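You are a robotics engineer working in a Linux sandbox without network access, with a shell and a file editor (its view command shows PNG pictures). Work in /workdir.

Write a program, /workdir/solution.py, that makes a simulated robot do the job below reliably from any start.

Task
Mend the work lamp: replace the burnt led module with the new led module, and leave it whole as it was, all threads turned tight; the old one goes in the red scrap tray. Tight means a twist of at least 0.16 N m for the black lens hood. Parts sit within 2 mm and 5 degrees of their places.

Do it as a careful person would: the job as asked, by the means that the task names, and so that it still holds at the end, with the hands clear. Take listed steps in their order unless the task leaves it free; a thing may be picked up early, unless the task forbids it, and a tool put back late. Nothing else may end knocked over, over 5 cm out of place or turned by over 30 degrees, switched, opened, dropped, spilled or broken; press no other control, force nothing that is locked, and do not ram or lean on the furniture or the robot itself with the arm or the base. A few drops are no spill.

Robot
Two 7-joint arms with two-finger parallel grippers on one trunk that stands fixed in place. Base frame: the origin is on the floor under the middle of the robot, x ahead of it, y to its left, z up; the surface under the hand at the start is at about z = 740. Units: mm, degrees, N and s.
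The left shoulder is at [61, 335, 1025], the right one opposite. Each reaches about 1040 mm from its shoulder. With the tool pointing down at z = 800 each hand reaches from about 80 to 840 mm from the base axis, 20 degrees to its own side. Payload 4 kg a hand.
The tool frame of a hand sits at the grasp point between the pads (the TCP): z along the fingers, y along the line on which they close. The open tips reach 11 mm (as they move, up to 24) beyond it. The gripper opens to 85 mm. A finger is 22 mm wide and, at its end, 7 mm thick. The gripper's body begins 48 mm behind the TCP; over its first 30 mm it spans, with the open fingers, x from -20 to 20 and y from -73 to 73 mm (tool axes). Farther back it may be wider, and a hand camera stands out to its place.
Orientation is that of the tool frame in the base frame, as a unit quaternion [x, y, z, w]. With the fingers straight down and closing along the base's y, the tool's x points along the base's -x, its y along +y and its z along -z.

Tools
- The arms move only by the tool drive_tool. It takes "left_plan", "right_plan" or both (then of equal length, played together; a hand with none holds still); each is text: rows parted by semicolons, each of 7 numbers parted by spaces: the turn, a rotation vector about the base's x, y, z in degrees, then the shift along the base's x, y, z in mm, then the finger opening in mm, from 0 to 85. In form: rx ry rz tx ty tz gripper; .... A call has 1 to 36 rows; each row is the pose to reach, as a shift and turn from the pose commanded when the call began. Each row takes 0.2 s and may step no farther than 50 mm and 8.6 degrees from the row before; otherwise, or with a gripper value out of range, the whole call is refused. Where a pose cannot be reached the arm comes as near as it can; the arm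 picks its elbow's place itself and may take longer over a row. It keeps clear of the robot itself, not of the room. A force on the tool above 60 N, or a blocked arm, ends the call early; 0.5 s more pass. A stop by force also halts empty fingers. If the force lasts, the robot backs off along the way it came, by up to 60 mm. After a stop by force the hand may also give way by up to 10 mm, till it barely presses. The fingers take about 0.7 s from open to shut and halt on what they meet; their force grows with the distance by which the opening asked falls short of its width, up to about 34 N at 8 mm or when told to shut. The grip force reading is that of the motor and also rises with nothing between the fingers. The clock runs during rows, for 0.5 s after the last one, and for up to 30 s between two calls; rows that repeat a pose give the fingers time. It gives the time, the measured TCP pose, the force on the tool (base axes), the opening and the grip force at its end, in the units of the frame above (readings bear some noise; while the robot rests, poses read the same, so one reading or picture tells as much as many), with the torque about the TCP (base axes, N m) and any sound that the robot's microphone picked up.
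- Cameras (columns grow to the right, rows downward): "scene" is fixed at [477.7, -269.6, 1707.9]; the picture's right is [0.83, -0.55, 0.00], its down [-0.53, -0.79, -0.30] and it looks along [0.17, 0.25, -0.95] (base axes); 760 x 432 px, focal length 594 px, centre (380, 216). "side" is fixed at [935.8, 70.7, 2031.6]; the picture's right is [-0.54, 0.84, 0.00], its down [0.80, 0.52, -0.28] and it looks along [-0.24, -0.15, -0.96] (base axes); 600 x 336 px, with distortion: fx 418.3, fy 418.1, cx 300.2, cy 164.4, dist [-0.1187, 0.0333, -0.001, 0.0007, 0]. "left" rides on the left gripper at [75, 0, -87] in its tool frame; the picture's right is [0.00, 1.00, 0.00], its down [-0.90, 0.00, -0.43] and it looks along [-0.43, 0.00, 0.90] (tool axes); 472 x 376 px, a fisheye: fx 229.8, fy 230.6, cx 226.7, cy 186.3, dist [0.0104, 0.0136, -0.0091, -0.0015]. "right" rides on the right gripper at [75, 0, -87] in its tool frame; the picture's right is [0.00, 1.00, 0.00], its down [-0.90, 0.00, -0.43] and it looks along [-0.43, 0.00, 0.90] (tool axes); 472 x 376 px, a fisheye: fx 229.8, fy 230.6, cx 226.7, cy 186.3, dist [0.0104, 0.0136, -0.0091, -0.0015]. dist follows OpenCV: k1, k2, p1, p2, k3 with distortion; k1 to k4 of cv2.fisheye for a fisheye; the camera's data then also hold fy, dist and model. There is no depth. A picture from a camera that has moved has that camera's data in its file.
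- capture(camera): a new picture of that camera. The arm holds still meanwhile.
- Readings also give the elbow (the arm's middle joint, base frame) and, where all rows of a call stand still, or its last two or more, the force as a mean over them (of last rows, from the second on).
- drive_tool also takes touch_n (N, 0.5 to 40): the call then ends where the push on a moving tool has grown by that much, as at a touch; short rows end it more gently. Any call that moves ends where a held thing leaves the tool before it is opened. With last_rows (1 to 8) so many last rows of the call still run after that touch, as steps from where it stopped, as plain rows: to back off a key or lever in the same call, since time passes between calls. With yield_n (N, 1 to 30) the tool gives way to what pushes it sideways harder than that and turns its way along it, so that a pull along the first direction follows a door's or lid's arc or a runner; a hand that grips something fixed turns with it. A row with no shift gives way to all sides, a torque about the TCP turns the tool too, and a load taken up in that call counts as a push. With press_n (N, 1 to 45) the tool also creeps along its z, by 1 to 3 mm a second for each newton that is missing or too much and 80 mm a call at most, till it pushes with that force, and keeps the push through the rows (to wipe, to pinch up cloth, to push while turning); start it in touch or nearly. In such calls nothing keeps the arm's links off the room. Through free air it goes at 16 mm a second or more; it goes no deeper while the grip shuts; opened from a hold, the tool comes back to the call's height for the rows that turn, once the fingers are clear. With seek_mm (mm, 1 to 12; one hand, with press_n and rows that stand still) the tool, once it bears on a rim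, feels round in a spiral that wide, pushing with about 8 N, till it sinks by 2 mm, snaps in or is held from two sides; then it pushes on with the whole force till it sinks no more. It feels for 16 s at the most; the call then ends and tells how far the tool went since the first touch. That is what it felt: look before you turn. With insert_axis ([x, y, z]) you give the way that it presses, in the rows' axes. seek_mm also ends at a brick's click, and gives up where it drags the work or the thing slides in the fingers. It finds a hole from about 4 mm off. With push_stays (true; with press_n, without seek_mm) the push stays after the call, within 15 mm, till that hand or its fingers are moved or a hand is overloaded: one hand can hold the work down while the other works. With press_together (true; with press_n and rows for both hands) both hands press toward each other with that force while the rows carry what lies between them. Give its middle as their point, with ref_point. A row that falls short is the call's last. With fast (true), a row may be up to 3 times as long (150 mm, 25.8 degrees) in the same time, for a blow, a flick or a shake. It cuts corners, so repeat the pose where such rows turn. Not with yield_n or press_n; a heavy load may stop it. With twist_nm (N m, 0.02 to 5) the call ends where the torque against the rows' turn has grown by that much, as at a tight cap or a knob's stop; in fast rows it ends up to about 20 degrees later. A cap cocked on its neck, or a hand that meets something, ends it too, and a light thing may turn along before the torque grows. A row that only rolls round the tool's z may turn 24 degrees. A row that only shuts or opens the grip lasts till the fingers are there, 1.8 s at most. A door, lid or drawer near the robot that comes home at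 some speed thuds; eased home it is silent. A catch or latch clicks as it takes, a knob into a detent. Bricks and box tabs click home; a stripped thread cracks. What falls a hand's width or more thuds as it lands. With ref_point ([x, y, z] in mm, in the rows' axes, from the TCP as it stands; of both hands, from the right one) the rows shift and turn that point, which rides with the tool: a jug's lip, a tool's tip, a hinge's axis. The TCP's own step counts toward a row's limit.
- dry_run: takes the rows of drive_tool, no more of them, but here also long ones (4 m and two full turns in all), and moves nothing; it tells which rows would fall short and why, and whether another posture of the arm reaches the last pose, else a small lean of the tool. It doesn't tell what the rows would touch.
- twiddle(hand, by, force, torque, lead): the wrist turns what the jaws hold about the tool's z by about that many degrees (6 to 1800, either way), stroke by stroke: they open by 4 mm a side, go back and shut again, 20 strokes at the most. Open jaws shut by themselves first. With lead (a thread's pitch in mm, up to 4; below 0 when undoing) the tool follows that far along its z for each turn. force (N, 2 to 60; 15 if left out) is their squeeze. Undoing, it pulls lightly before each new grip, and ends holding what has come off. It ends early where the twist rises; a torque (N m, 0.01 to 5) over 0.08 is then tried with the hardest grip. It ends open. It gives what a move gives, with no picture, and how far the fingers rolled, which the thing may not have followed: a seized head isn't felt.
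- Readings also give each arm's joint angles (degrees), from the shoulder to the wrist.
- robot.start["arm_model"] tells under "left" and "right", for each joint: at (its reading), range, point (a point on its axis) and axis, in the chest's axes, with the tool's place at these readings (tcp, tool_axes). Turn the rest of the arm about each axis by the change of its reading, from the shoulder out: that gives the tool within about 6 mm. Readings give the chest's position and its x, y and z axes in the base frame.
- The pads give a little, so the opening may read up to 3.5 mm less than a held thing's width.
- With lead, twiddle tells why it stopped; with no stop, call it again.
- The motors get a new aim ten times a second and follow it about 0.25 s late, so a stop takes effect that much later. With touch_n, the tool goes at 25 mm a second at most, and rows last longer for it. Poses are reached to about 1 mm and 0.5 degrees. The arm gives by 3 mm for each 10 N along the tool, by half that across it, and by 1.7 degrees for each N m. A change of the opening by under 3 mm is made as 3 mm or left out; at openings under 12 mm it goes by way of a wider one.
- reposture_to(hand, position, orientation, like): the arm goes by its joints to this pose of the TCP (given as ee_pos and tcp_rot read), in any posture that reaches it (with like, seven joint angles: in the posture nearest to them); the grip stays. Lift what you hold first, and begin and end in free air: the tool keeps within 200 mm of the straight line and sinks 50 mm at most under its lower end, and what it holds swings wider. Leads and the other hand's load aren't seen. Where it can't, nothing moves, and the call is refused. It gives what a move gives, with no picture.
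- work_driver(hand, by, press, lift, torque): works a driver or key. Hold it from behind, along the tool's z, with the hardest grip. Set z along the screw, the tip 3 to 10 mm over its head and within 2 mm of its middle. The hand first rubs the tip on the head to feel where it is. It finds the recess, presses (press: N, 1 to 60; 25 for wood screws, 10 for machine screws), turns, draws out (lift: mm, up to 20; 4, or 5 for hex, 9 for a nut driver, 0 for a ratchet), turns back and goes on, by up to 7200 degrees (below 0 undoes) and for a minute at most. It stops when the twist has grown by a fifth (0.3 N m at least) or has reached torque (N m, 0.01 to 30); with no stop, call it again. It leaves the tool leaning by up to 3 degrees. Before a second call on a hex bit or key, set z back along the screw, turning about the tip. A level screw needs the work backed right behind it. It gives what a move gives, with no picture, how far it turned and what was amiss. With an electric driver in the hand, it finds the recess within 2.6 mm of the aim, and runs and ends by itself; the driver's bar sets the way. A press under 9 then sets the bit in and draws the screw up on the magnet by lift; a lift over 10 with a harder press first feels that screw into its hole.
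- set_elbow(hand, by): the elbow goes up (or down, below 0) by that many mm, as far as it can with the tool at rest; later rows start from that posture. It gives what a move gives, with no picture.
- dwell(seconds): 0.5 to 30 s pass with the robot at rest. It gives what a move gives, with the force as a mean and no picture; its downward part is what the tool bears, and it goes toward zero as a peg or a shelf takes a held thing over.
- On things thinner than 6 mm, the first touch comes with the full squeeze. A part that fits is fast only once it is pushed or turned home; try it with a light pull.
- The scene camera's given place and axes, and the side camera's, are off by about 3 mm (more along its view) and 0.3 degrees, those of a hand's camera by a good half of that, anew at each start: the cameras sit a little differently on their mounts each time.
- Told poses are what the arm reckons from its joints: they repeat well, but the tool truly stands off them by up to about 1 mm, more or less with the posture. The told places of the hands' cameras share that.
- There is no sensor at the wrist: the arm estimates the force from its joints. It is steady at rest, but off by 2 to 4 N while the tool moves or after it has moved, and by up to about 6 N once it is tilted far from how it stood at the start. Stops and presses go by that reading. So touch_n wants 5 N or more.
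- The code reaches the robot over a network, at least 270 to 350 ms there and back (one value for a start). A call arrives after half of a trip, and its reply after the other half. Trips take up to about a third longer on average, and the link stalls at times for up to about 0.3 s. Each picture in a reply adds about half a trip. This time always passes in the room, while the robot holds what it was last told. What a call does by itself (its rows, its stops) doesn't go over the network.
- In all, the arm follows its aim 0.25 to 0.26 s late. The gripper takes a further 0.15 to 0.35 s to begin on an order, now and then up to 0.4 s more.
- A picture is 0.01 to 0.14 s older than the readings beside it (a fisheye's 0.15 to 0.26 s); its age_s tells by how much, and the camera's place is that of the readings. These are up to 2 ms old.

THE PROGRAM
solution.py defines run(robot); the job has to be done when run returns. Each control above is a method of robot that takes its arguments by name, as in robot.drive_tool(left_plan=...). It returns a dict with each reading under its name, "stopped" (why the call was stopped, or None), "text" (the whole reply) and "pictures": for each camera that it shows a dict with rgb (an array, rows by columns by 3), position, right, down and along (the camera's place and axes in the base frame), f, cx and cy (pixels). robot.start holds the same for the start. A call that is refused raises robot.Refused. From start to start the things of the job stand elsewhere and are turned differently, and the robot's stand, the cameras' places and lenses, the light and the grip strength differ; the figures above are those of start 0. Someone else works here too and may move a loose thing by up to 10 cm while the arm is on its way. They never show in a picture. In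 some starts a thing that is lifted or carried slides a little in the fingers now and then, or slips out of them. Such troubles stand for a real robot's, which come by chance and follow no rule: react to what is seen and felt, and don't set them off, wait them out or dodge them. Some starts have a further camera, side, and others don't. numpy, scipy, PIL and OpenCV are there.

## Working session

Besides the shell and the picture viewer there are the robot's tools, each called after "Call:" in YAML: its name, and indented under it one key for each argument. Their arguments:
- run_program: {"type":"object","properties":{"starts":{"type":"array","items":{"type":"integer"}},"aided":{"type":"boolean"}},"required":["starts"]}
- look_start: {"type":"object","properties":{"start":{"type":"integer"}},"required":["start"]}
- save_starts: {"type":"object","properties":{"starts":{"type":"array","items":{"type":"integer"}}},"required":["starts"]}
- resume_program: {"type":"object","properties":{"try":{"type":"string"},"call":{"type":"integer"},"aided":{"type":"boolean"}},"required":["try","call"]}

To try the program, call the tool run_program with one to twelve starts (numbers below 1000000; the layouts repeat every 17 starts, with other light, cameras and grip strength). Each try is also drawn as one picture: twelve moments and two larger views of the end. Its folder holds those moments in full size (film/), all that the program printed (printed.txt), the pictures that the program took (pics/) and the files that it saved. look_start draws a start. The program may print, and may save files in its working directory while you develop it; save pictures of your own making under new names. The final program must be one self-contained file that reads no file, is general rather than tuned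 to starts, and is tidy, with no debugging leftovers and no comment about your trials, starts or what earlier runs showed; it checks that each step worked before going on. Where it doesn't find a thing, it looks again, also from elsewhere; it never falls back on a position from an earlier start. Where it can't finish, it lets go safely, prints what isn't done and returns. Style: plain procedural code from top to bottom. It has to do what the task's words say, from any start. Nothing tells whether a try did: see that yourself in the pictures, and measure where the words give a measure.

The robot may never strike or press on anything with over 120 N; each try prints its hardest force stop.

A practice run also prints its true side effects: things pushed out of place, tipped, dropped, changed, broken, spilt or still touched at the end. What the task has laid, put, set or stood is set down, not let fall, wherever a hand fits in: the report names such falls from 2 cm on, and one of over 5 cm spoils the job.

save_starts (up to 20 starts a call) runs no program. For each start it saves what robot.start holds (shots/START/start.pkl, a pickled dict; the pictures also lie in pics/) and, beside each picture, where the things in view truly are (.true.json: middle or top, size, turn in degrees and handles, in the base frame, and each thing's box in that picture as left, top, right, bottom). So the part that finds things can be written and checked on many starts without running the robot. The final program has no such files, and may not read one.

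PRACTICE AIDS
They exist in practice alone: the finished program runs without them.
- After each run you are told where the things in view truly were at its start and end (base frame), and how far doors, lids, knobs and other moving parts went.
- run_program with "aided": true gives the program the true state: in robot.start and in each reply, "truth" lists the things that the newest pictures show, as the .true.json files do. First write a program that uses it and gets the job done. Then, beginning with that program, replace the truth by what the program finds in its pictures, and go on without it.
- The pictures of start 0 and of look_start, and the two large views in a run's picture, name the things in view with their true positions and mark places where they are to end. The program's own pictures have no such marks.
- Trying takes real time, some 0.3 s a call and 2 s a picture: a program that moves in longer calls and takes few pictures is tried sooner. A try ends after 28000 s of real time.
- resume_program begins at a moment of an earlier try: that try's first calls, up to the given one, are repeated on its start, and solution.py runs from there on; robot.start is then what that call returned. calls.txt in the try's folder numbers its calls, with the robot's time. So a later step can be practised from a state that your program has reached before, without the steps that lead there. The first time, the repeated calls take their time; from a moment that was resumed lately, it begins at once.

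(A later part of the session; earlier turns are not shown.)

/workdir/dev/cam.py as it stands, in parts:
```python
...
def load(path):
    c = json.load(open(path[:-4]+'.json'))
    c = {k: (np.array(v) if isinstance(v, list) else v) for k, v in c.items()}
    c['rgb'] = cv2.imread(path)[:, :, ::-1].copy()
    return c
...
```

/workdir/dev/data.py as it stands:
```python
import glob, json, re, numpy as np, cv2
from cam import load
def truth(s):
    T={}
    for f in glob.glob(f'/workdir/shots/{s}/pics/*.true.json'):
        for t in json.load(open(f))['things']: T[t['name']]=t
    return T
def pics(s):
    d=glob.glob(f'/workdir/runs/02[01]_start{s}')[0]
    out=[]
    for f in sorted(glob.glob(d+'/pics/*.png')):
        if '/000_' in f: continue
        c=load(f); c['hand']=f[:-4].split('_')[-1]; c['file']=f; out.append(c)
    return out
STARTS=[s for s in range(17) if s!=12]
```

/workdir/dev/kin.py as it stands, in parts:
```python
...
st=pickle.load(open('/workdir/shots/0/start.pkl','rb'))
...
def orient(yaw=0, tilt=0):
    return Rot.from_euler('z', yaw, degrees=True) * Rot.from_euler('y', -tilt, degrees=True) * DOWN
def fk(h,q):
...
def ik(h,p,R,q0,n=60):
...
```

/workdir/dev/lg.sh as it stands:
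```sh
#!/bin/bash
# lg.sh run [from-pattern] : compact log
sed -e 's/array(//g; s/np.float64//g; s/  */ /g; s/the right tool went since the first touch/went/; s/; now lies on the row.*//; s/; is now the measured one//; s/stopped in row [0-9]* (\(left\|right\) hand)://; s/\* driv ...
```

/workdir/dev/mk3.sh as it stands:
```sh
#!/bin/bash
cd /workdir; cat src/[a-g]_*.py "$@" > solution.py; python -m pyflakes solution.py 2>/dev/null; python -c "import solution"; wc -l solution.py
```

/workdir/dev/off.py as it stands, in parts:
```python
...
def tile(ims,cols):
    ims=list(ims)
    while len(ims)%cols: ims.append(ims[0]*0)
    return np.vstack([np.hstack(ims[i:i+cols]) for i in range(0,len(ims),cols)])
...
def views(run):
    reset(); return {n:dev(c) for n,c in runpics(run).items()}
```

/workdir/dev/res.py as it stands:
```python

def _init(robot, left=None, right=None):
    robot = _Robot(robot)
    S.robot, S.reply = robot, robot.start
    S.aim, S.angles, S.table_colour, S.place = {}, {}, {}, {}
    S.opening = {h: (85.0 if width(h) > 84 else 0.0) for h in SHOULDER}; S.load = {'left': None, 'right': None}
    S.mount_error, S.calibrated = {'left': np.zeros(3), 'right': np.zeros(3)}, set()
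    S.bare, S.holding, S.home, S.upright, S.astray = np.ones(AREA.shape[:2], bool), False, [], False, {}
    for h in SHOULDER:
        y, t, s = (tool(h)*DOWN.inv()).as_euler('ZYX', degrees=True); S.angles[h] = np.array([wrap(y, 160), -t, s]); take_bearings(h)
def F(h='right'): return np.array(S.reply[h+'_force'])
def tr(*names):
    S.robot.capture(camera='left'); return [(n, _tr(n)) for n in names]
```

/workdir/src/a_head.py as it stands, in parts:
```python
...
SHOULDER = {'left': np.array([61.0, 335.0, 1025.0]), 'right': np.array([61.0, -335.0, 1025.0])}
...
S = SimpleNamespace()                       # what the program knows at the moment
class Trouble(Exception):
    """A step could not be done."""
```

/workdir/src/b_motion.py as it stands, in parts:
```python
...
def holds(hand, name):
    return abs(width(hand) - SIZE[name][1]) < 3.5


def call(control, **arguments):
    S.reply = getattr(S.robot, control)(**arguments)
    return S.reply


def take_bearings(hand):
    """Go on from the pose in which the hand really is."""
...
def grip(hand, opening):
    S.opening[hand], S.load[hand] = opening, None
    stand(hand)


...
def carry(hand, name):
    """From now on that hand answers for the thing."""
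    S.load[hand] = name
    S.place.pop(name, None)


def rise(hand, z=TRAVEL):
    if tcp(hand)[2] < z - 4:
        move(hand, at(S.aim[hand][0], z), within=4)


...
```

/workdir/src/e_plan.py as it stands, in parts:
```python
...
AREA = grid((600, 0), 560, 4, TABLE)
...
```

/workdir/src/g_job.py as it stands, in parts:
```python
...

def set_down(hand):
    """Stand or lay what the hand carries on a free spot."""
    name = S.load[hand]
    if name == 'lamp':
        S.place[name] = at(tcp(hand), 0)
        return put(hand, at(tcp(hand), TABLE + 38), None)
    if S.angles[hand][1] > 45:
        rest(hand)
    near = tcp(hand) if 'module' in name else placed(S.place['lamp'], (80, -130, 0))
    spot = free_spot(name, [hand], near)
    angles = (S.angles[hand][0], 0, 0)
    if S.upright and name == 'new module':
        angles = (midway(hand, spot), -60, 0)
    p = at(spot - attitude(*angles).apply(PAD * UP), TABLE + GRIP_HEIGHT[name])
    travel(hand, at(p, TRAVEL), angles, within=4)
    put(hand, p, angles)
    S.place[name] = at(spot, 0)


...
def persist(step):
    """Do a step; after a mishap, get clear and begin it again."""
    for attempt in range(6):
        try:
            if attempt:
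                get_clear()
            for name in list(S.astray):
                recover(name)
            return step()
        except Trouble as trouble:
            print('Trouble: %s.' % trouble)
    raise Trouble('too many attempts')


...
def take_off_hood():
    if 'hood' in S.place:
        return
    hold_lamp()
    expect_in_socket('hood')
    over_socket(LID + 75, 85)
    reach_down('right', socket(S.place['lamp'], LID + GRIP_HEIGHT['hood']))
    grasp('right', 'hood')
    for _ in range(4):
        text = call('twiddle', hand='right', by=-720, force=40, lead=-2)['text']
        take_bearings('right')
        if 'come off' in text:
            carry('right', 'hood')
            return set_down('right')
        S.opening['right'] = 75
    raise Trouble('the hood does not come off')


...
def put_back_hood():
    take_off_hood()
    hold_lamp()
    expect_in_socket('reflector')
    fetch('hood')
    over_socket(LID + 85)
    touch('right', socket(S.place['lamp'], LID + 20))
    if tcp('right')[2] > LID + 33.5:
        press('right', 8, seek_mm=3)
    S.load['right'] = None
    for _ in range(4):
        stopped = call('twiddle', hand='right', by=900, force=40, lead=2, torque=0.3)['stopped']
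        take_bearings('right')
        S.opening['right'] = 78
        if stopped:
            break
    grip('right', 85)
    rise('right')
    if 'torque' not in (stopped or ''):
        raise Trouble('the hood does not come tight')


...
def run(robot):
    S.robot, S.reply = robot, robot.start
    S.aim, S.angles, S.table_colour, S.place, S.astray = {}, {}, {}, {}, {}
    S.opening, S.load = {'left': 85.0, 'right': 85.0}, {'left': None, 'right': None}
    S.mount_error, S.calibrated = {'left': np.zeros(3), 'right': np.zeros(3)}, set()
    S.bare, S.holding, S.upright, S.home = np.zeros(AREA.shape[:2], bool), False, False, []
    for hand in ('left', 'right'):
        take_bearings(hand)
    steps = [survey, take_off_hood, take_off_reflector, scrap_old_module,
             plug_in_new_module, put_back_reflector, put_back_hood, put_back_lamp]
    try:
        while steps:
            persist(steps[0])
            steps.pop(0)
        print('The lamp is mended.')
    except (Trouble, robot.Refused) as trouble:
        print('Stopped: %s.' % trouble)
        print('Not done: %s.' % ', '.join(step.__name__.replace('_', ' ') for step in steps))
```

```bash
cd /workdir && python - <<'E'
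def sub(f, a, b, n=1):
    s=open(f).read(); assert a in s, (f,a); open(f,'w').write(s.replace(a,b,n))
g='src/g_job.py'
sub(g, """    for _ in range(4):
        text = call('twiddle', hand='right', by=-720, force=40, lead=-2)['text']
        take_bearings('right')
        if 'come off' in text:
            carry('right', 'hood')
            return set_down('right')
        S.opening['right'] = 75
    raise Trouble('the hood does not come off')
""", """    if S.threaded and 'come off' not in turn_hood(-1)[0]:
        raise Trouble('the hood does not come off')
    S.threaded = False
    carry('right', 'hood')
    set_down('right')
""")
sub(g, """    S.load['right'] = None
    for _ in range(4):
        stopped = call('twiddle', hand='right', by=900, force=40, lead=2, torque=0.3)['stopped']
        take_bearings('right')
        S.opening['right'] = 78
        if stopped:
            break
    grip('right', 85)
    rise('right')
    if 'torque' not in (stopped or ''):
        raise Trouble('the hood does not come tight')
""", """    S.load['right'], S.threaded = None, True
    stopped, rolled = turn_hood(1, torque=0.3)
    grip('right', 85)
    rise('right')
    if 'torque' not in stopped or rolled < 800:
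        raise Trouble('the hood does not come tight')
""")
sub(g, "def set_down(hand):", '''def turn_hood(way, **options):
    """Turn the hood on (1) or off (-1); returns why the hand stopped and how far it rolled."""
    rolled = 0.0
    for _ in range(3):
        reply = call('twiddle', hand='right', by=900 * way, force=40, lead=2 * way, **options)
        take_bearings('right')
        rolled += abs(float(reply['text'].split('fingers rolled:')[1].split()[0]))
        S.opening['right'] = 0 if holds('right', 'hood') else 75
        if reply['stopped']:
            break
    return reply['stopped'] or '', rolled


def set_down(hand):''')
sub(g, "S.bare, S.holding, S.upright, S.home = np.zeros(AREA.shape[:2], bool), False, False, []", "S.bare, S.home = np.zeros(AREA.shape[:2], bool), []\n    S.holding, S.upright, S.threaded = False, False, True")
sub(g, "for attempt in range(6):", "for attempt in range(4):")
sub('dev/res.py', "    for h in SHOULDER:\n        y,", "    S.threaded = False\n    for h in SHOULDER:\n        y,")
E
grep -h -o "'fingers rolled[^']*'" runs/031_start1/log.txt | head -2; dev/mk3.sh dev/log.py
```

```text
'fingers rolled: -720.0'
'fingers rolled: -450.0'
1255 solution.py
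```

Call:
run_program:
  starts: [0,1,4,5]
  aided: true

```text
start 0: the program ran to its end; ended at 474 s after 210 calls; force stops 0; side effects: hl body is still touched; picture: runs/033_start0/film.png
truly, at the start (base frame, mm): yellow lamp body middle [729.0, -153.0, 765.0], turned -62.0 degrees; reflector middle [745.0, -183.0, 797.0], turned -62.0 degrees; lens middle [745.0, -183.0, 818.0], turned -62.0 degrees; new led module middle [588.0, -144.0, 750.0], turned -157.0 degrees; black lens hood middle [745.0, -183.0, 801.0], turned -62.0 degrees; burnt led module middle [745.0, -183.0, 788.0], turned -62.0 degrees; scrap tray top [598.0, 127.0, 744.0], turned -103.0 degrees; red scrap tray middle [598.0, 127.0, 754.0], turned -103.0 degrees
truly, at the end (base frame, mm): yellow lamp body middle [708.0, -125.0, 765.0], turned -81.0 degrees; reflector middle [543.0, -366.0, 755.0], turned -82.0 degrees; lens middle [543.0, -366.0, 776.0], turned -82.0 degrees; new led module middle [588.0, -144.0, 750.0], turned -157.0 degrees; black lens hood middle [544.0, -249.0, 758.0], turned -19.0 degrees; burnt led module middle [564.0, -35.0, 750.0], turned 8.0 degrees; scrap tray top [598.0, 127.0, 744.0], turned -103.0 degrees; red scrap tray middle [598.0, 127.0, 754.0], turned -103.0 degrees; work lamp leaflet middle [1001.0, -110.0, 873.0], turned -90.0 degrees
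Trouble: the left hand does not reach [ 710. -147.  875.].
Trouble: the socket shows no part instead of old module.
Trouble: the socket shows no part instead of old module.
Trouble: the socket shows no part instead of old module.
Stopped: too many attempts.
Not done: scrap old module, plug in new module, put back reflector, put back hood, put back lamp.

start 1: the program ran to its end; ended at 669 s after 265 calls; force stops 0; side effects: none; picture: runs/033_start1/film.png
truly, at the start (base frame, mm): yellow lamp body middle [560.0, -172.0, 765.0], turned -69.0 degrees; reflector middle [572.0, -204.0, 797.0], turned -69.0 degrees; lens middle [572.0, -204.0, 818.0], turned -69.0 degrees; new led module middle [299.0, -96.0, 750.0], turned 73.0 degrees; black lens hood middle [572.0, -204.0, 801.0], turned -69.0 degrees; burnt led module middle [572.0, -204.0, 788.0], turned -69.0 degrees; scrap tray top [390.0, 67.0, 744.0], turned -54.0 degrees; red scrap tray middle [390.0, 67.0, 754.0], turned -54.0 degrees; work lamp leaflet middle [774.0, -204.0, 873.0], turned -101.0 degrees
truly, at the end (base frame, mm): yellow lamp body middle [558.0, -168.0, 765.0], turned -70.0 degrees; reflector middle [569.0, -201.0, 797.0], turned -52.0 degrees; lens middle [570.0, -201.0, 818.0], turned -52.0 degrees; new led module middle [570.0, -200.0, 789.0], turned 110.0 degrees; black lens hood middle [570.0, -200.0, 801.0], turned 18.0 degrees; burnt led module middle [404.0, 76.0, 754.0], turned -92.0 degrees; scrap tray top [390.0, 67.0, 744.0], turned -54.0 degrees; red scrap tray middle [390.0, 67.0, 754.0], turned -54.0 degrees; work lamp leaflet middle [774.0, -204.0, 873.0], turned -101.0 degrees; returns carton middle [815.0, 320.0, 795.0], turned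 -84.0 degrees
The lamp is mended.

start 4: the program ran to its end; ended at 784 s after 362 calls; force stops 0; side effects: hl body is still touched; picture: runs/033_start4/film.png
truly, at the start (base frame, mm): yellow lamp body middle [604.0, -98.0, 765.0], turned -74.0 degrees; reflector middle [613.0, -130.0, 797.0], turned -74.0 degrees; lens middle [613.0, -130.0, 818.0], turned -74.0 degrees; new led module middle [686.0, 50.0, 750.0], turned -156.0 degrees; black lens hood middle [613.0, -130.0, 801.0], turned -74.0 degrees; burnt led module middle [613.0, -130.0, 788.0], turned -74.0 degrees; scrap tray top [670.0, 302.0, 744.0], turned -119.0 degrees; red scrap tray middle [670.0, 302.0, 754.0], turned -119.0 degrees
truly, at the end (base frame, mm): yellow lamp body middle [603.0, -72.0, 765.0], turned -73.0 degrees; reflector middle [685.0, -209.0, 762.0], turned 82.0 degrees; lens middle [503.0, -65.0, 752.0], turned -169.0 degrees; new led module middle [618.0, -115.0, 793.0], turned 126.0 degrees; black lens hood middle [497.0, -176.0, 758.0], turned 6.0 degrees; burnt led module middle [682.0, 300.0, 754.0], turned 120.0 degrees; scrap tray top [670.0, 302.0, 744.0], turned -119.0 degrees; red scrap tray middle [670.0, 302.0, 754.0], turned -119.0 degrees; work lamp leaflet middle [893.0, -204.0, 873.0], turned -92.0 degrees
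Trouble: the socket shows new module instead of reflector.
Trouble: the socket shows new module instead of reflector.
Trouble: the socket shows new module instead of reflector.
Trouble: the socket shows new module instead of reflector.
Stopped: too many attempts.
Not done: put back hood, put back lamp.

start 5: the program crashed; ended at 745 s after 307 calls; force stops 0; side effects: none; picture: runs/033_start5/film.png
truly, at the start (base frame, mm): yellow lamp body middle [652.0, 99.0, 765.0], turned -118.0 degrees; reflector middle [636.0, 69.0, 797.0], turned -118.0 degrees; lens middle [636.0, 69.0, 818.0], turned -118.0 degrees; new led module middle [555.0, -129.0, 750.0], turned 168.0 degrees; black lens hood middle [636.0, 69.0, 801.0], turned -118.0 degrees; burnt led module middle [636.0, 69.0, 788.0], turned -118.0 degrees; scrap tray top [596.0, 261.0, 744.0], turned -93.0 degrees; red scrap tray middle [596.0, 261.0, 754.0], turned -93.0 degrees
truly, at the end (base frame, mm): yellow lamp body middle [651.0, 99.0, 765.0], turned -118.0 degrees; reflector middle [635.0, 68.0, 797.0], turned -117.0 degrees; lens middle [635.0, 68.0, 818.0], turned -117.0 degrees; new led module middle [635.0, 69.0, 788.0], turned 62.0 degrees; black lens hood middle [635.0, 68.0, 801.0], turned -68.0 degrees; burnt led module middle [604.0, 272.0, 754.0], turned -62.0 degrees; scrap tray top [596.0, 261.0, 744.0], turned -93.0 degrees; red scrap tray middle [596.0, 261.0, 754.0], turned -93.0 degrees
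Trouble: the right hand does not reach [658. 112. 875.].
Traceback (most recent call last):
  File "solution.py", line 1254, in run
    _run(_Robot(robot))
    ~~~~^^^^^^^^^^^^^^^
  File "solution.py", line 1175, in run
    persist(steps[0])
    ~~~~~~~^^^^^^^^^^
  File "solution.py", line 945, in persist
    return step()
  File "solution.py", line 1226, in g
    r = f(*a, **k)
  File "solution.py", line 1157, in put_back_lamp
    shift_lamp(S.home[0])
    ~~~~~~~~~~^^^^^^^^^^^
  File "solution.py", line 1226, in g
    r = f(*a, **k)
  File "solution.py", line 822, in shift_lamp
    hand = nearer_hand(S.place['lamp'])
                       ~~~~~~~^^^^^^^^
KeyError: 'lamp'
```

```bash
cd /workdir; cat > dev/br.sh <<'E'
#!/bin/bash
# brief log
for r in "$@"; do for d in /workdir/runs/$r*; do echo "== $(basename $d)"; /workdir/dev/lg.sh $(basename $d) | grep -e '!!' -e SLID -e SHORT -e fit_pins -e 'touch_n.: [23][0-9]' -e seek -e 'torque' -e recover -e search -e 'left the tool' -e thud -e END | sed -e "s/'heard: /'/; s/{'hand.*} right//; s/the twist at the wrist rose to the torque asked for/TORQUE/; s/it sank and bears again, or is held from two sides/sank/" | cut -c1-${W:-150}; done; done
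E
chmod +x dev/br.sh; dev/br.sh 033
```

```text
== 033_start0
 311.5 #117 SLID left old module [ -14. 0.2 23.6 -179.2 37. ] at [ 710. -146. 873.]
 311.5 #117 SHORT left [ 710.4 -146.9 875. ] [98.2 0. 0. ] miss 2 skew 23 [29.3, 78.7, 1.2, 2.2, -19.4, 84.4, 52.1]
 312.8 #118 SHORT left [ 710.4 -146.9 875. ] [98.2 0. 0. ] miss 3 skew 23 [29.6, 78, 1.4, 3.6, -19.1, 83.8, 52.2]
 314.0 #119 SHORT left [ 710.4 -146.9 875. ] [98.2 0. 0. ] miss 4 skew 22 [29.8, 78.4, 2, 2.3, -19, 84.8, 51.7]
 315.3 #120 SHORT left [ 710.4 -146.9 875. ] [98.2 0. 0. ] miss 6 skew 22 [30, 78.9, 2.3, 1.2, -18.7, 85.7, 51.2]
 316.5 #121 SHORT left [ 710.4 -146.9 875. ] [98.2 0. 0. ] miss 6 skew 21 [30.2, 78.5, 2.5, 1.7, -18.4, 85.5, 51.2]
 316.5 #121 !! TROUBLE the left hand does not reach [ 710. -147. 875.]
 320.8 #124 SLID left old module [ -14.2 -0.2 24.4 -178.7 60. ] at [568. -43. 875.]
 324.1 #126 SLID left old module [ -14.7 -0.5 23.5 -177.7 63. ] at [569. -44. 776.]
 375.4 #157 !! TROUBLE the socket shows no part instead of old module
 422.9 #184 !! TROUBLE the socket shows no part instead of old module
 473.1 #210 !! TROUBLE the socket shows no part instead of old module
 473.1 #210 END {'lamp': ([708, -125, 765], -81, 0), 'tray': ([598, 127, 754], -103, 0), 'hood': ([544, -249, 758], -19, 0), 'reflector': ([543, -366,
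== 033_start1
 267.6 #92 SLID left old module [ -14.7 0.2 24.1 -177.8 59. ] at [ 568. -187. 874.]
 353.9 #142 SLID left new module [-10.3 -0.1 15.7 91.2 90. ] at [511. -4. 875.]
 356.1 #143 SLID left new module [-10.1 0.3 16. 83. 90. ] at [587. 32. 874.]
 396.0 #167 SLID right new module [ 0.3 -0.3 26.9 -100. 1. ] at [586. 16. 912.]
 415.9 #178 fit_pins . -> ([-0.9, -0.2, 83.1]), ([586, 15, 886], -11, 1))
 422.6 #182 SLID right new module [ 0.6 0.4 29.5 -101.5 1. ] at [ 499. -222. 876.]
 432.2 #188 SLID right new module [ -0.5 -0.2 28. -98.4 5. ] at [ 572. -202. 818.]
 432.2 #188 {'touch_n': 24} right [ 572.4 -201.8 818. ] F [1.7, -0.1, 0.5] w 19.6 ['snap', " TOUCH
 550.2 #257 {'press_n': 8, 'seek_mm': 3} right [ 568.6 -201.9 813.8] F [-0.6, -0.3, 4.2] w 57.6 ['went: [-3.2, 1.6, -3.2]', ' sank']
 615.9 #258 * twiddle  [ 569.2 -200.5 812.2] F [1.9, 0.6, 0.3] w 71.2 ['fingers rolled: 850.0']
 656.0 #259 * twiddle  [ 568.8 -200.9 812.3] F [2.4, 1.1, 1.6] w 71.6 ['fingers rolled: 219.0', 'stopped: TORQUE
 668.8 #265 END {'lamp': ([558, -168, 765], -70, 0), 'tray': ([390, 67, 754], -54, 0), 'hood': ([570, -200, 801], 18, 0), 'reflector': ([569, -201, 79
== 033_start4
 234.5 #75 SLID right hood [ 1.1 -0.6 9. -27.2 1. ] at [ 497. -175. 875.]
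 270.4 #96 SLID right reflector [ 2.6 0.1 21. 154.4 0. ] at [ 484. -296. 776.]
 314.3 #118 SLID left old module [ -13.6 0.5 26. -179.7 61. ] at [616. -88. 874.]
 329.3 #127 SLID left old module [ -12. -0.3 25.9 -180. 71. ] at [666. 302. 788.]
 374.9 #150 SHORT left [722.9 -25.3 875. ] [290.5 6. 5.2] miss 38 skew 57 [27.9, 69.4, 21.1, 19.4, -22.1, 88.4, -75.2]
 402.8 #165 SLID left new module [-12. -0.7 17.3 61. 90. ] at [563. 127. 876.]
 439.4 #186 SLID right new module [ 0.6 0.2 25.9 -91. 1. ] at [562. 112. 913.]
 460.4 #198 fit_pins . -> ([ 0.2, -0.1, 89.3]), ([563, 111, 885], -1, 1))
 464.9 #199 SLID right new module [ -0.5 0.6 27. -105.6 1. ] at [ 551. -132. 875.]
 483.7 #212 SLID right new module [ -1. 1.5 25.7 -104.9 8. ] at [ 622. -100. 820.]
 483.7 #212 {'touch_n': 24} right [ 622. -100.5 819.7] F [-0.3, -0.4, 1.7] w 20.1 [" TOUCH
 491.6 #216 SLID right new module [ -1.1 0.6 18.3 -100.8 29. ] at [ 626. -102. 812.]
 491.6 #216 {'touch_n': 24} right [ 626. -102.5 812.3] F [0.1, 0.2, 0.3] w 19.5 [" TOUCH
 566.9 #259 SLID right reflector [ 2.2 0.4 20.4 167.5 19. ] at [ 614. -102. 833.]
 566.9 #259 {'press_n': 8, 'seek_mm': 3} right [ 613.6 -102. 833.4] F [0.7, -0.6, 0.5] w 43.2 ['went: [-5.2, 0.7, -6.3]', ' sank']
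 593.1 #267 SLID right reflector [ 1.5 0.6 14.9 166.4 33. ] at [ 618. -102. 827.]
 593.1 #267 {'press_n': 8, 'seek_mm': 3} right [ 618.3 -102.5 826.9] F [-1.7, -0.2, 6.8] w 43.2 ['went: [0.4, 0, -5.8]']
 594.4 #268 SHORT right [ 618.3 -102.5 875. ] [133.8 -0.1 -0.4] miss 5 skew 1 [24.4, 47.9, 5.1, 65.9, -4.1, 66.2, -66.4]
 598.5 #272 SLID right reflector [ 2. 0.3 16.3 164.4 37. ] at [ 618. -103. 851.]
 619.5 #275 SLID right reflector [ -0. 0.5 11.5 160.4 48. ] at [618. -98. 820.]
 619.5 #275 {'press_n': 8, 'seek_mm': 3} right [618.3 -97.7 819.5] F [-2.1, 3.9, 8.2] w 43.2 ['went: [0.9, 3.8, -7.1]']
 622.6 #277 SHORT right [618.3 -97.7 875. ] [132.7 -0.1 -0.3] miss 5 skew 1 [25.1, 48, 6, 65.7, -4.9, 66.2, -67.4]
 627.4 #281 !! TROUBLE the socket shows new module instead of reflector
 682.6 #310 !! TROUBLE the socket shows new module instead of reflector
 733.6 #336 !! TROUBLE the socket shows new module instead of reflector
 783.8 #362 !! TROUBLE the socket shows new module instead of reflector
 783.8 #362 END {'lamp': ([603, -72, 765], -73, 0), 'tray': ([670, 302, 754], -119, 0), 'hood': ([497, -176, 758], 6, 0), 'reflector': ([685, -209, 76
== 033_start5
 327.1 #122 SLID left old module [ -14.3 0.7 24.8 -177.7 61. ] at [627. 48. 875.]
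 392.2 #160 SLID left new module [ -10.9 -0.6 16.1 -112. 90. ] at [502. 140. 875.]
 432.0 #184 SLID right new module [ 1.5 0.9 25.6 -90. 0. ] at [503. 124. 912.]
 446.2 #191 fit_pins . -> ([-1.2, -0. , 88.5]), ([501, 122, 886], 0, 1))
 464.0 #203 SLID right new module [ 0.7 -0.8 25.3 -90.4 0. ] at [619. 35. 819.]
 467.6 #204 {'touch_n': 24} right [618.4 34. 813.2] F [-0.5, 1.3, 1] w 20.0 ['snap', " TOUCH
 578.1 #270 {'press_n': 8, 'seek_mm': 3} right [621.6 35. 813.3] F [0, 1.5, 0.1] w 58.1 ['went: [0.4, 2.5, -3.4]', ' sank']
 642.5 #271 * twiddle  [620. 34.5 811.8] F [1, -0.9, -0.3] w 72.1 ['fingers rolled: 820.0']
 683.2 #272 * twiddle  [620.8 35. 811.4] F [-1.5, 0.9, -0.3] w 72.4 ['fingers rolled: 245.0', 'stopped: TORQUE']
 722.0 #295 SHORT right [658.2 111.9 875. ] [242. -1.7 1.2] miss 64 skew 0 [36.6, 81.9, 3.5, 1.3, -3, 94.4, 25.5]
 723.9 #296 SHORT right [658.2 111.9 875. ] [242. -1.7 1.2] miss 42 skew 1 [36.5, 79.8, 7.8, 2.1, -7.6, 95.4, 25.8]
 725.5 #297 SHORT right [658.2 111.9 875. ] [242. -1.7 1.2] miss 33 skew 1 [36.5, 79.5, 7.8, 1.1, -7.6, 96.5, 25.7]
 727.5 #298 SHORT right [658.2 111.9 875. ] [242. -1.7 1.2] miss 22 skew 1 [36.5, 78.4, 8.2, 1.6, -7.9, 97, 25.7]
 728.8 #299 SHORT right [658.2 111.9 875. ] [242. -1.7 1.2] miss 19 skew 1 [36.5, 78.2, 8.3, 1.4, -8, 97.3, 25.7]
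 728.8 #299 !! TROUBLE the right hand does not reach [658. 112. 875.]
 731.1 #300 SHORT right [653.8 108.2 891.7] [242. -2.7 1.6] miss 12 skew 0 [36.6, 76.3, 12.1, 1.5, -11.7, 98.7, 25.7]
 732.3 #301 SHORT right [653.8 108.2 891.7] [242. -2.7 1.6] miss 9 skew 0 [36.6, 76, 12.3, 1.6, -11.9, 98.9, 25.7]
 733.3 #302 SHORT right [653.8 108.2 891.7] [242. -2.7 1.6] miss 6 skew 1 [36.7, 75.4, 12.7, 2.2, -12.3, 98.7, 25.8]
```

```bash
cd /workdir; grep END runs/033_start4/log.txt | cut -c1-500; grep END runs/033_start1/log.txt | cut -c1-400; python - <<'E'
import json,glob
t=json.load(open(sorted(glob.glob('shots/*/pics/000_scene.true.json'))[0]))
for x in (t if isinstance(t,list) else t.get('things',t)): print({k:x[k] for k in x if k in('name','size','foot_top_z')})
E
cd dev; cat > q1.py <<'E'
from off import *
V=views('033_start4'); print([k for k in V if k>180])
im=lambda n: cv2.cvtColor(np.asarray(V[n].picture['rgb'],np.uint8),cv2.COLOR_RGB2BGR)
ks=[k for k in V if k>275]
k0=[k for k in V if 199<k<210][0]
a=cv2.resize(im(k0)[170:320,140:328],(472,376),interpolation=cv2.INTER_CUBIC)
cv2.imwrite('m.png',tile([a]+[im(n) for n in ks[:5]],3))
E
python q1.py
```

```text
 783.8 #362  END {'lamp': ([603.0, -72.0, 765.0], -73.0, 0), 'tray': ([670.0, 302.0, 754.0], -119.0, 0), 'hood': ([497.0, -176.0, 758.0], 6.0, 0), 'reflector': ([685.0, -209.0, 762.0], 82.0, 90), 'new module': ([618.0, -115.0, 793.0], 126.0, 33), 'old module': ([682.0, 300.0, 754.0], 120.0, 90), 'lens': ([503.0, -65.0, 752.0], -169.0, 0)} cpu 6.794306835
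 668.8 #265  END {'lamp': ([558.0, -168.0, 765.0], -70.0, 0), 'tray': ([390.0, 67.0, 754.0], -54.0, 0), 'hood': ([570.0, -200.0, 801.0], 18.0, 0), 'reflector': ([569.0, -201.0, 797.0], -52.0, 0), 'new module': ([570.0, -200.0, 789.0], 110.0, 0), 'old module': ([404.0, 76.0, 754.0], -92.0, 90), 'lens': ([570.0, -201.0, 818.0], -52.0, 0)} cpu 5.118528388
{'name': 'yellow lamp body', 'size': [134.0, 58.0, 50.0], 'foot_top_z': [740.0, 790.0]}
{'name': 'reflector', 'size': [44.0, 44.0, 30.0], 'foot_top_z': [782.0, 812.0]}
{'name': 'lens', 'size': [44.0, 44.0, 25.0], 'foot_top_z': [806.0, 831.0]}
{'name': 'new led module', 'size': [20.0, 20.0, 25.0], 'foot_top_z': [740.0, 760.0]}
{'name': 'black lens hood', 'size': [58.0, 58.0, 37.0], 'foot_top_z': [782.0, 819.0]}
{'name': 'burnt led module', 'size': [20.0, 20.0, 25.0], 'foot_top_z': [776.0, 801.0]}
{'name': 'scrap tray', 'size': [108.0, 78.0]}
{'name': 'red scrap tray', 'size': [120.0, 90.0, 28.0], 'foot_top_z': [740.0, 768.0]}
[183, 185, 191, 194, 201, 221, 225, 230, 235, 239, 243, 247, 281, 289, 293, 298, 306, 310, 318, 322, 327, 332, 336, 344, 348, 353, 358, 362]
```

View /workdir/dev/m.png

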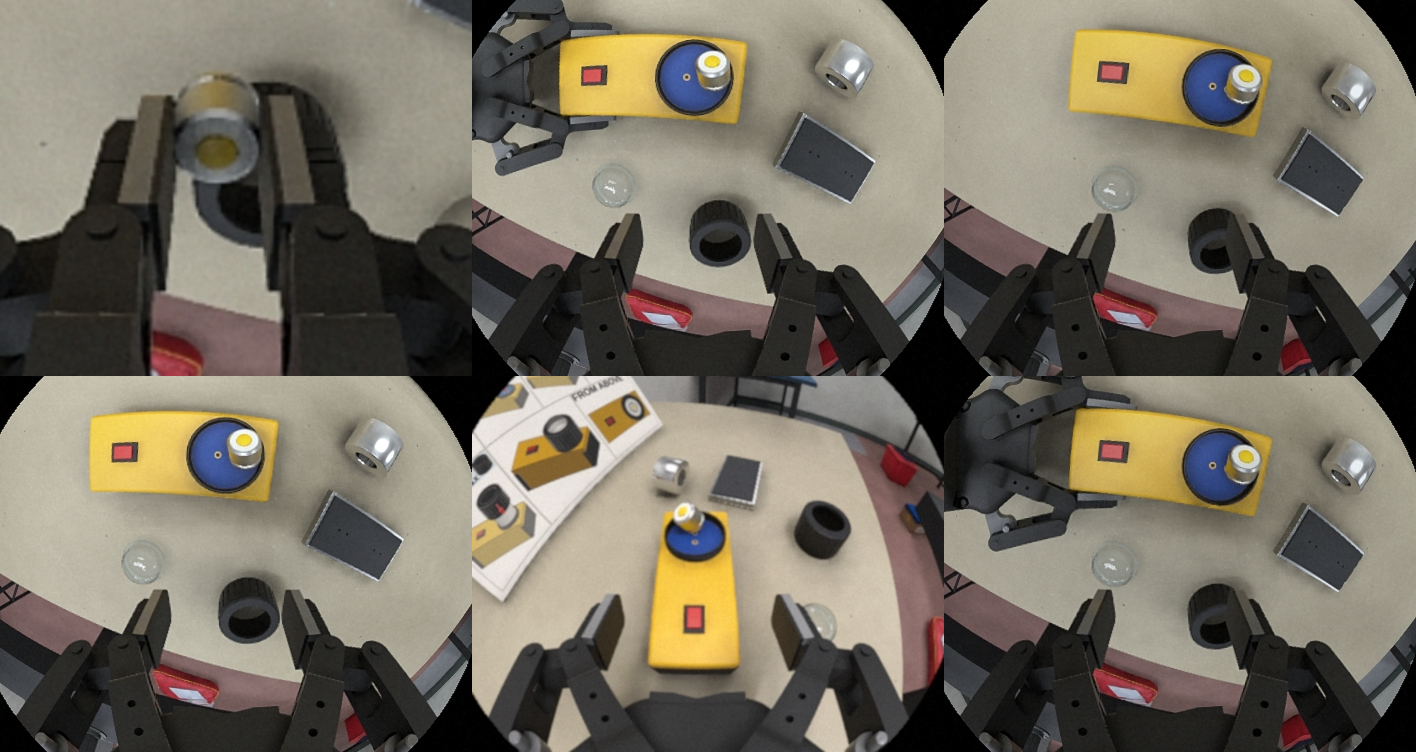

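```bash
cd /workdir/dev && cat kin.py | head -60; head -30 k3.py; grep -n "SHORT\|SLID left new" ../runs/033_start*/log.txt | wc -l
```

```text
import numpy as np, pickle
from scipy.spatial.transform import Rotation as Rot
from scipy.optimize import least_squares
st=pickle.load(open('/workdir/shots/0/start.pkl','rb'))
DOWN = Rot.from_quat([0, 1, 0, 0])
def orient(yaw=0, tilt=0):
    return Rot.from_euler('z', yaw, degrees=True) * Rot.from_euler('y', -tilt, degrees=True) * DOWN
def fk(h,q):
    m=st['arm_model'][h]; R=np.eye(3); t=np.zeros(3); pts=[]; ax=[]
    for i in range(7):
        a=np.array(m['axis'][i]); p=np.array(m['point'][i]); a=a/np.linalg.norm(a)
        pts.append(R@p+t); ax.append(R@a)
        Q=Rot.from_rotvec(a*np.radians(q[i]-m['at'][i])).as_matrix()
        t=t+R@(p-Q@p); R=R@Q
    c=np.array(st['chest position'])
    return R@np.array(m['tcp'])+t+c, R@np.array(m['tool_axes']).T, np.array(pts)+c, np.array(ax)
def ik(h,p,R,q0,n=60):
    q=np.array(q0,float); Rm=R.as_matrix()
    for _ in range(n):
        x,X,pts,ax=fk(h,q)
        e=np.r_[(p-x)/300,Rot.from_matrix(Rm@X.T).as_rotvec()]
        J=np.vstack([np.cross(ax,x-pts).T/300,ax.T])
        dq=J.T@np.linalg.solve(J@J.T+1e-3*np.eye(6),e)
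        q+=np.degrees(dq*min(1,0.2/max(1e-9,np.abs(dq).max())))
        if np.abs(e).max()<1e-4: break
    return q,np.abs(e).max(),pts
if __name__=='__main__':
    np.set_printoptions(precision=0,suppress=True,linewidth=160)
    print(fk('right',[50.0, 53.7, 65.7, 75.6, -48.0, 80.0, -166.3])[:3])
    for h,name,z,yaws,tilt in (('left','hold',775,(-290,-270,-250),-60),('right','insert',795,(250,270,290),-68),('right','vert',795,(90,),0),('right','ins2',795,(70,90,110),35)):
      for x,y in ((450,-170),(450,130),(600,0),(740,-170),(740,130)):
        for yaw in yaws:
            q=np.array(st['arm_model'][h]['at']); p0=fk(h,q)[0]
            for s in np.linspace(0,1,25):
                q,e,pts=ik(h,p0+(np.array([x,y,z])-p0)*s,orient(yaw*s,tilt*s),q)
            print(name,x,y,yaw,q,round(e,3),'elbow',pts[3],'wrist',pts[5])
from kin import *
import glob, json
np.set_printoptions(precision=0,suppress=True,linewidth=160)
for s in range(17):
    T={}
    for f in glob.glob(f'../shots/{s}/pics/*.true.json'):
        for t in json.load(open(f))['things']: T[t['name']]=t
    def g(n):
        t=T.get(n); return '%5.0f %5.0f %5.0f'%(*t['centre'][:2],t['yaw']) if t else '    -     -     -'
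    l=T['yellow lamp body']; a=np.radians(l['yaw']); sk=np.array(l['centre'][:2])+34*np.array([np.cos(a),np.sin(a)])
    m=np.array(T['new led module']['centre'][:2])
    print(s,'lamp',g('yellow lamp body'),'| mod',g('new led module'),'| tray',g('red scrap tray'),'| leaf',g('work lamp leaflet'),'| sockR %.0f sockL %.0f modR %.0f modL %.0f'%(np.hypot(*(sk-[61,-335])),np.hypot(*(sk-[61,335])),np.hypot(*(m-[61,-335])),np.hypot(*(m-[61,335]))), [n for n in T if n not in ('yellow lamp body','new led module','red scrap tray','work lamp leaflet','reflector','lens','black lens hood','burnt led module','scrap tray')])
for P in ((520,-20,920),(560,-20,930),(520,-60,920)):
  for yaw in (270,285,300):
    q=np.array(st['arm_model']['left']['at']); p0=fk('left',q)[0]
    for s in np.linspace(0,1,40): q,e,pts=ik('left',p0+(np.array(P)-p0)*s,orient(yaw*s,0),q)
    for s in np.linspace(0,1,20): q,e,pts=ik('left',np.array(P),orient(yaw,90*s),q)
    print(P,yaw,q,round(e,3),pts[3],pts[5], orient(yaw,90).apply([0,0,100]))
20
```

```bash
cd /workdir/dev && cat > k4.py <<'E'
from kin import *
np.set_printoptions(precision=0,suppress=True,linewidth=160)
print(st['arm_model']['left']['range'])
def mid(P): return np.degrees(np.arctan2(P[1]-335,P[0]-61))+180
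for P in ((400,-250),(400,0),(450,150),(560,-200),(560,100),(650,-250),(745,-250),(720,-100),(680,60),(600,-330)):
  for d in (100,115,130):
    yaw=mid(P)+d; u=np.array([np.cos(np.radians(yaw)),np.sin(np.radians(yaw)),0]); p=np.array([*P,897])-16.5*u
    q=np.array(st['arm_model']['left']['at']); p0=fk('left',q)[0]; p1=np.array([430,400,1010]); p2=p-160*u+(0,0,40); p2[:2]=p2[:2]
    worst=0
    for s in np.linspace(0,1,8): q,e,pts=ik('left',p0+(p1-p0)*s,orient(90*s,0),q)
    for s in np.linspace(0,1,12): q,e,pts=ik('left',p1+(p2-p1)*s,orient(90+(yaw-90)*s,0),q)
    e0=e
    for s in np.linspace(0,1,10): q,e,pts=ik('left',p2+(p-p2)*s,orient(yaw,90*s),q); worst=max(worst,e)
    print(P,d,round(yaw),q,round(e0,3),round(worst,3),'elbow',pts[3],'stretch',round(np.linalg.norm(pts[5]-[61,335,1025])))
E
python k4.py
```

```text
[[-175.0, 175.0], [-126.0, 126.0], [-175.0, 175.0], [2.0, 145.0], [-175.0, 175.0], [-117.0, 117.0], [-175.0, 175.0]]
(400, -250) 100 220 [ 26.  89. -27.  31. -55.  98. -63.] 0.0 0.0 elbow [ 440.  151. 1034.] stretch 710
(400, -250) 115 235 [ 17.  79. -30.  63. -62.  75. -46.] 0.0 0.0 elbow [ 456.  213. 1105.] stretch 627
(400, -250) 130 250 [  9.  78. -40.  85. -73.  54. -27.] 0.0 0.0 elbow [ 466.  274. 1119.] stretch 544
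(400, 0) 100 235 [ -3.  70. -16.  85. -55.  92. -29.] 0.0 0.0 elbow [ 454.  353. 1170.] stretch 544
(400, 0) 115 250 [ -9.  67. -18. 102. -65.  79. -18.] 0.0 0.0 elbow [ 441.  399. 1190.] stretch 467
(400, 0) 130 265 [-14.  67. -20. 118. -80.  71.  -0.] 0.0 0.0 elbow [ 432.  432. 1193.] stretch 387
(450, 150) 100 255 [-20.  67.  -7.  93. -57.  96. -20.] 0.0 0.0 elbow [ 421.  468. 1189.] stretch 509
(450, 150) 115 270 [-26.  65.  -8. 108. -66.  86.  -9.] 0.0 0.0 elbow [ 399.  502. 1206.] stretch 435
(450, 150) 130 285 [-30.  65.  -7. 123. -79.  82.   6.] 0.0 0.0 elbow [ 388.  522. 1206.] stretch 357
(560, -200) 100 233 [  24.   99.  101.    3. -189.  105.  -81.] 0.037 0.051 elbow [458. 210. 959.] stretch 734
(560, -200) 115 248 [ 12.  83. -25.  47. -66.  80. -54.] 0.0 0.0 elbow [ 470.  251. 1075.] stretch 676
(560, -200) 130 263 [  5.  77. -31.  73. -78.  61. -34.] 0.0 0.0 elbow [ 468.  298. 1123.] stretch 593
(560, 100) 100 255 [-13.  74. -10.  70. -64.  98. -37.] 0.0 0.0 elbow [ 451.  428. 1144.] stretch 604
(560, 100) 115 270 [-18.  68. -12.  89. -73.  86. -25.] 0.0 0.0 elbow [ 429.  457. 1181.] stretch 524
(560, 100) 130 285 [-21.  66. -14. 107. -87.  78.  -8.] 0.0 0.0 elbow [ 414.  475. 1199.] stretch 442
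(650, -250) 100 235 [  23.   97.   43.    5. -136.   99.  -80.] 0.22 0.254 elbow [451. 197. 947.] stretch 734
(650, -250) 115 250 [  22.   99.   80.   -1. -170.   86.  -81.] 0.121 0.121 elbow [437. 154. 961.] stretch 734
(650, -250) 130 265 [  23.  120.   -1.  -45.  -85.   73. -106.] 0.048 0.047 elbow [398. 195. 815.] stretch 681
(745, -250) 100 239 [  22.   98.  117.    4. -200.   93.  -82.] 0.371 0.419 elbow [464. 221. 979.] stretch 734
(745, -250) 115 254 [  22.   96.   41.    8. -136.   85.  -78.] 0.273 0.271 elbow [454. 202. 951.] stretch 735
(745, -250) 130 269 [  23.   96.   33.   10. -129.   73.  -75.] 0.183 0.183 elbow [450. 194. 948.] stretch 736
(720, -100) 100 247 [  12.   98.   99.    3. -187.  101.  -82.] 0.161 0.174 elbow [475. 295. 963.] stretch 733
(720, -100) 115 262 [  9.  93.   3.  17. -93.  90. -70.] 0.068 0.068 elbow [ 476.  270. 1003.] stretch 727
(720, -100) 130 277 [ -1.  80. -26.  57. -80.  65. -43.] 0.0 0.0 elbow [ 474.  341. 1100.] stretch 644
(680, 60) 100 256 [ -7.  89. -14.  29. -68. 102. -63.] 0.0 0.0 elbow [ 477.  386. 1036.] stretch 711
(680, 60) 115 271 [-12.  77. -14.  62. -75.  85. -43.] 0.0 0.0 elbow [ 459.  418. 1124.] stretch 628
(680, 60) 130 286 [-15.  70. -17.  85. -90.  73. -25.] 0.0 0.0 elbow [ 442.  435. 1167.] stretch 546
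(600, -330) 100 229 [  28.   99.   21.   -3. -112.   96.  -84.] 0.245 0.288 elbow [427. 128. 989.] stretch 735
(600, -330) 115 244 [  30.   96.   19.    8. -111.   87.  -77.] 0.164 0.17 elbow [427. 141. 945.] stretch 736
(600, -330) 130 259 [  29.  115.    3.  -34.  -89.   71. -100.] 0.097 0.101 elbow [397. 152. 847.] stretch 705
```

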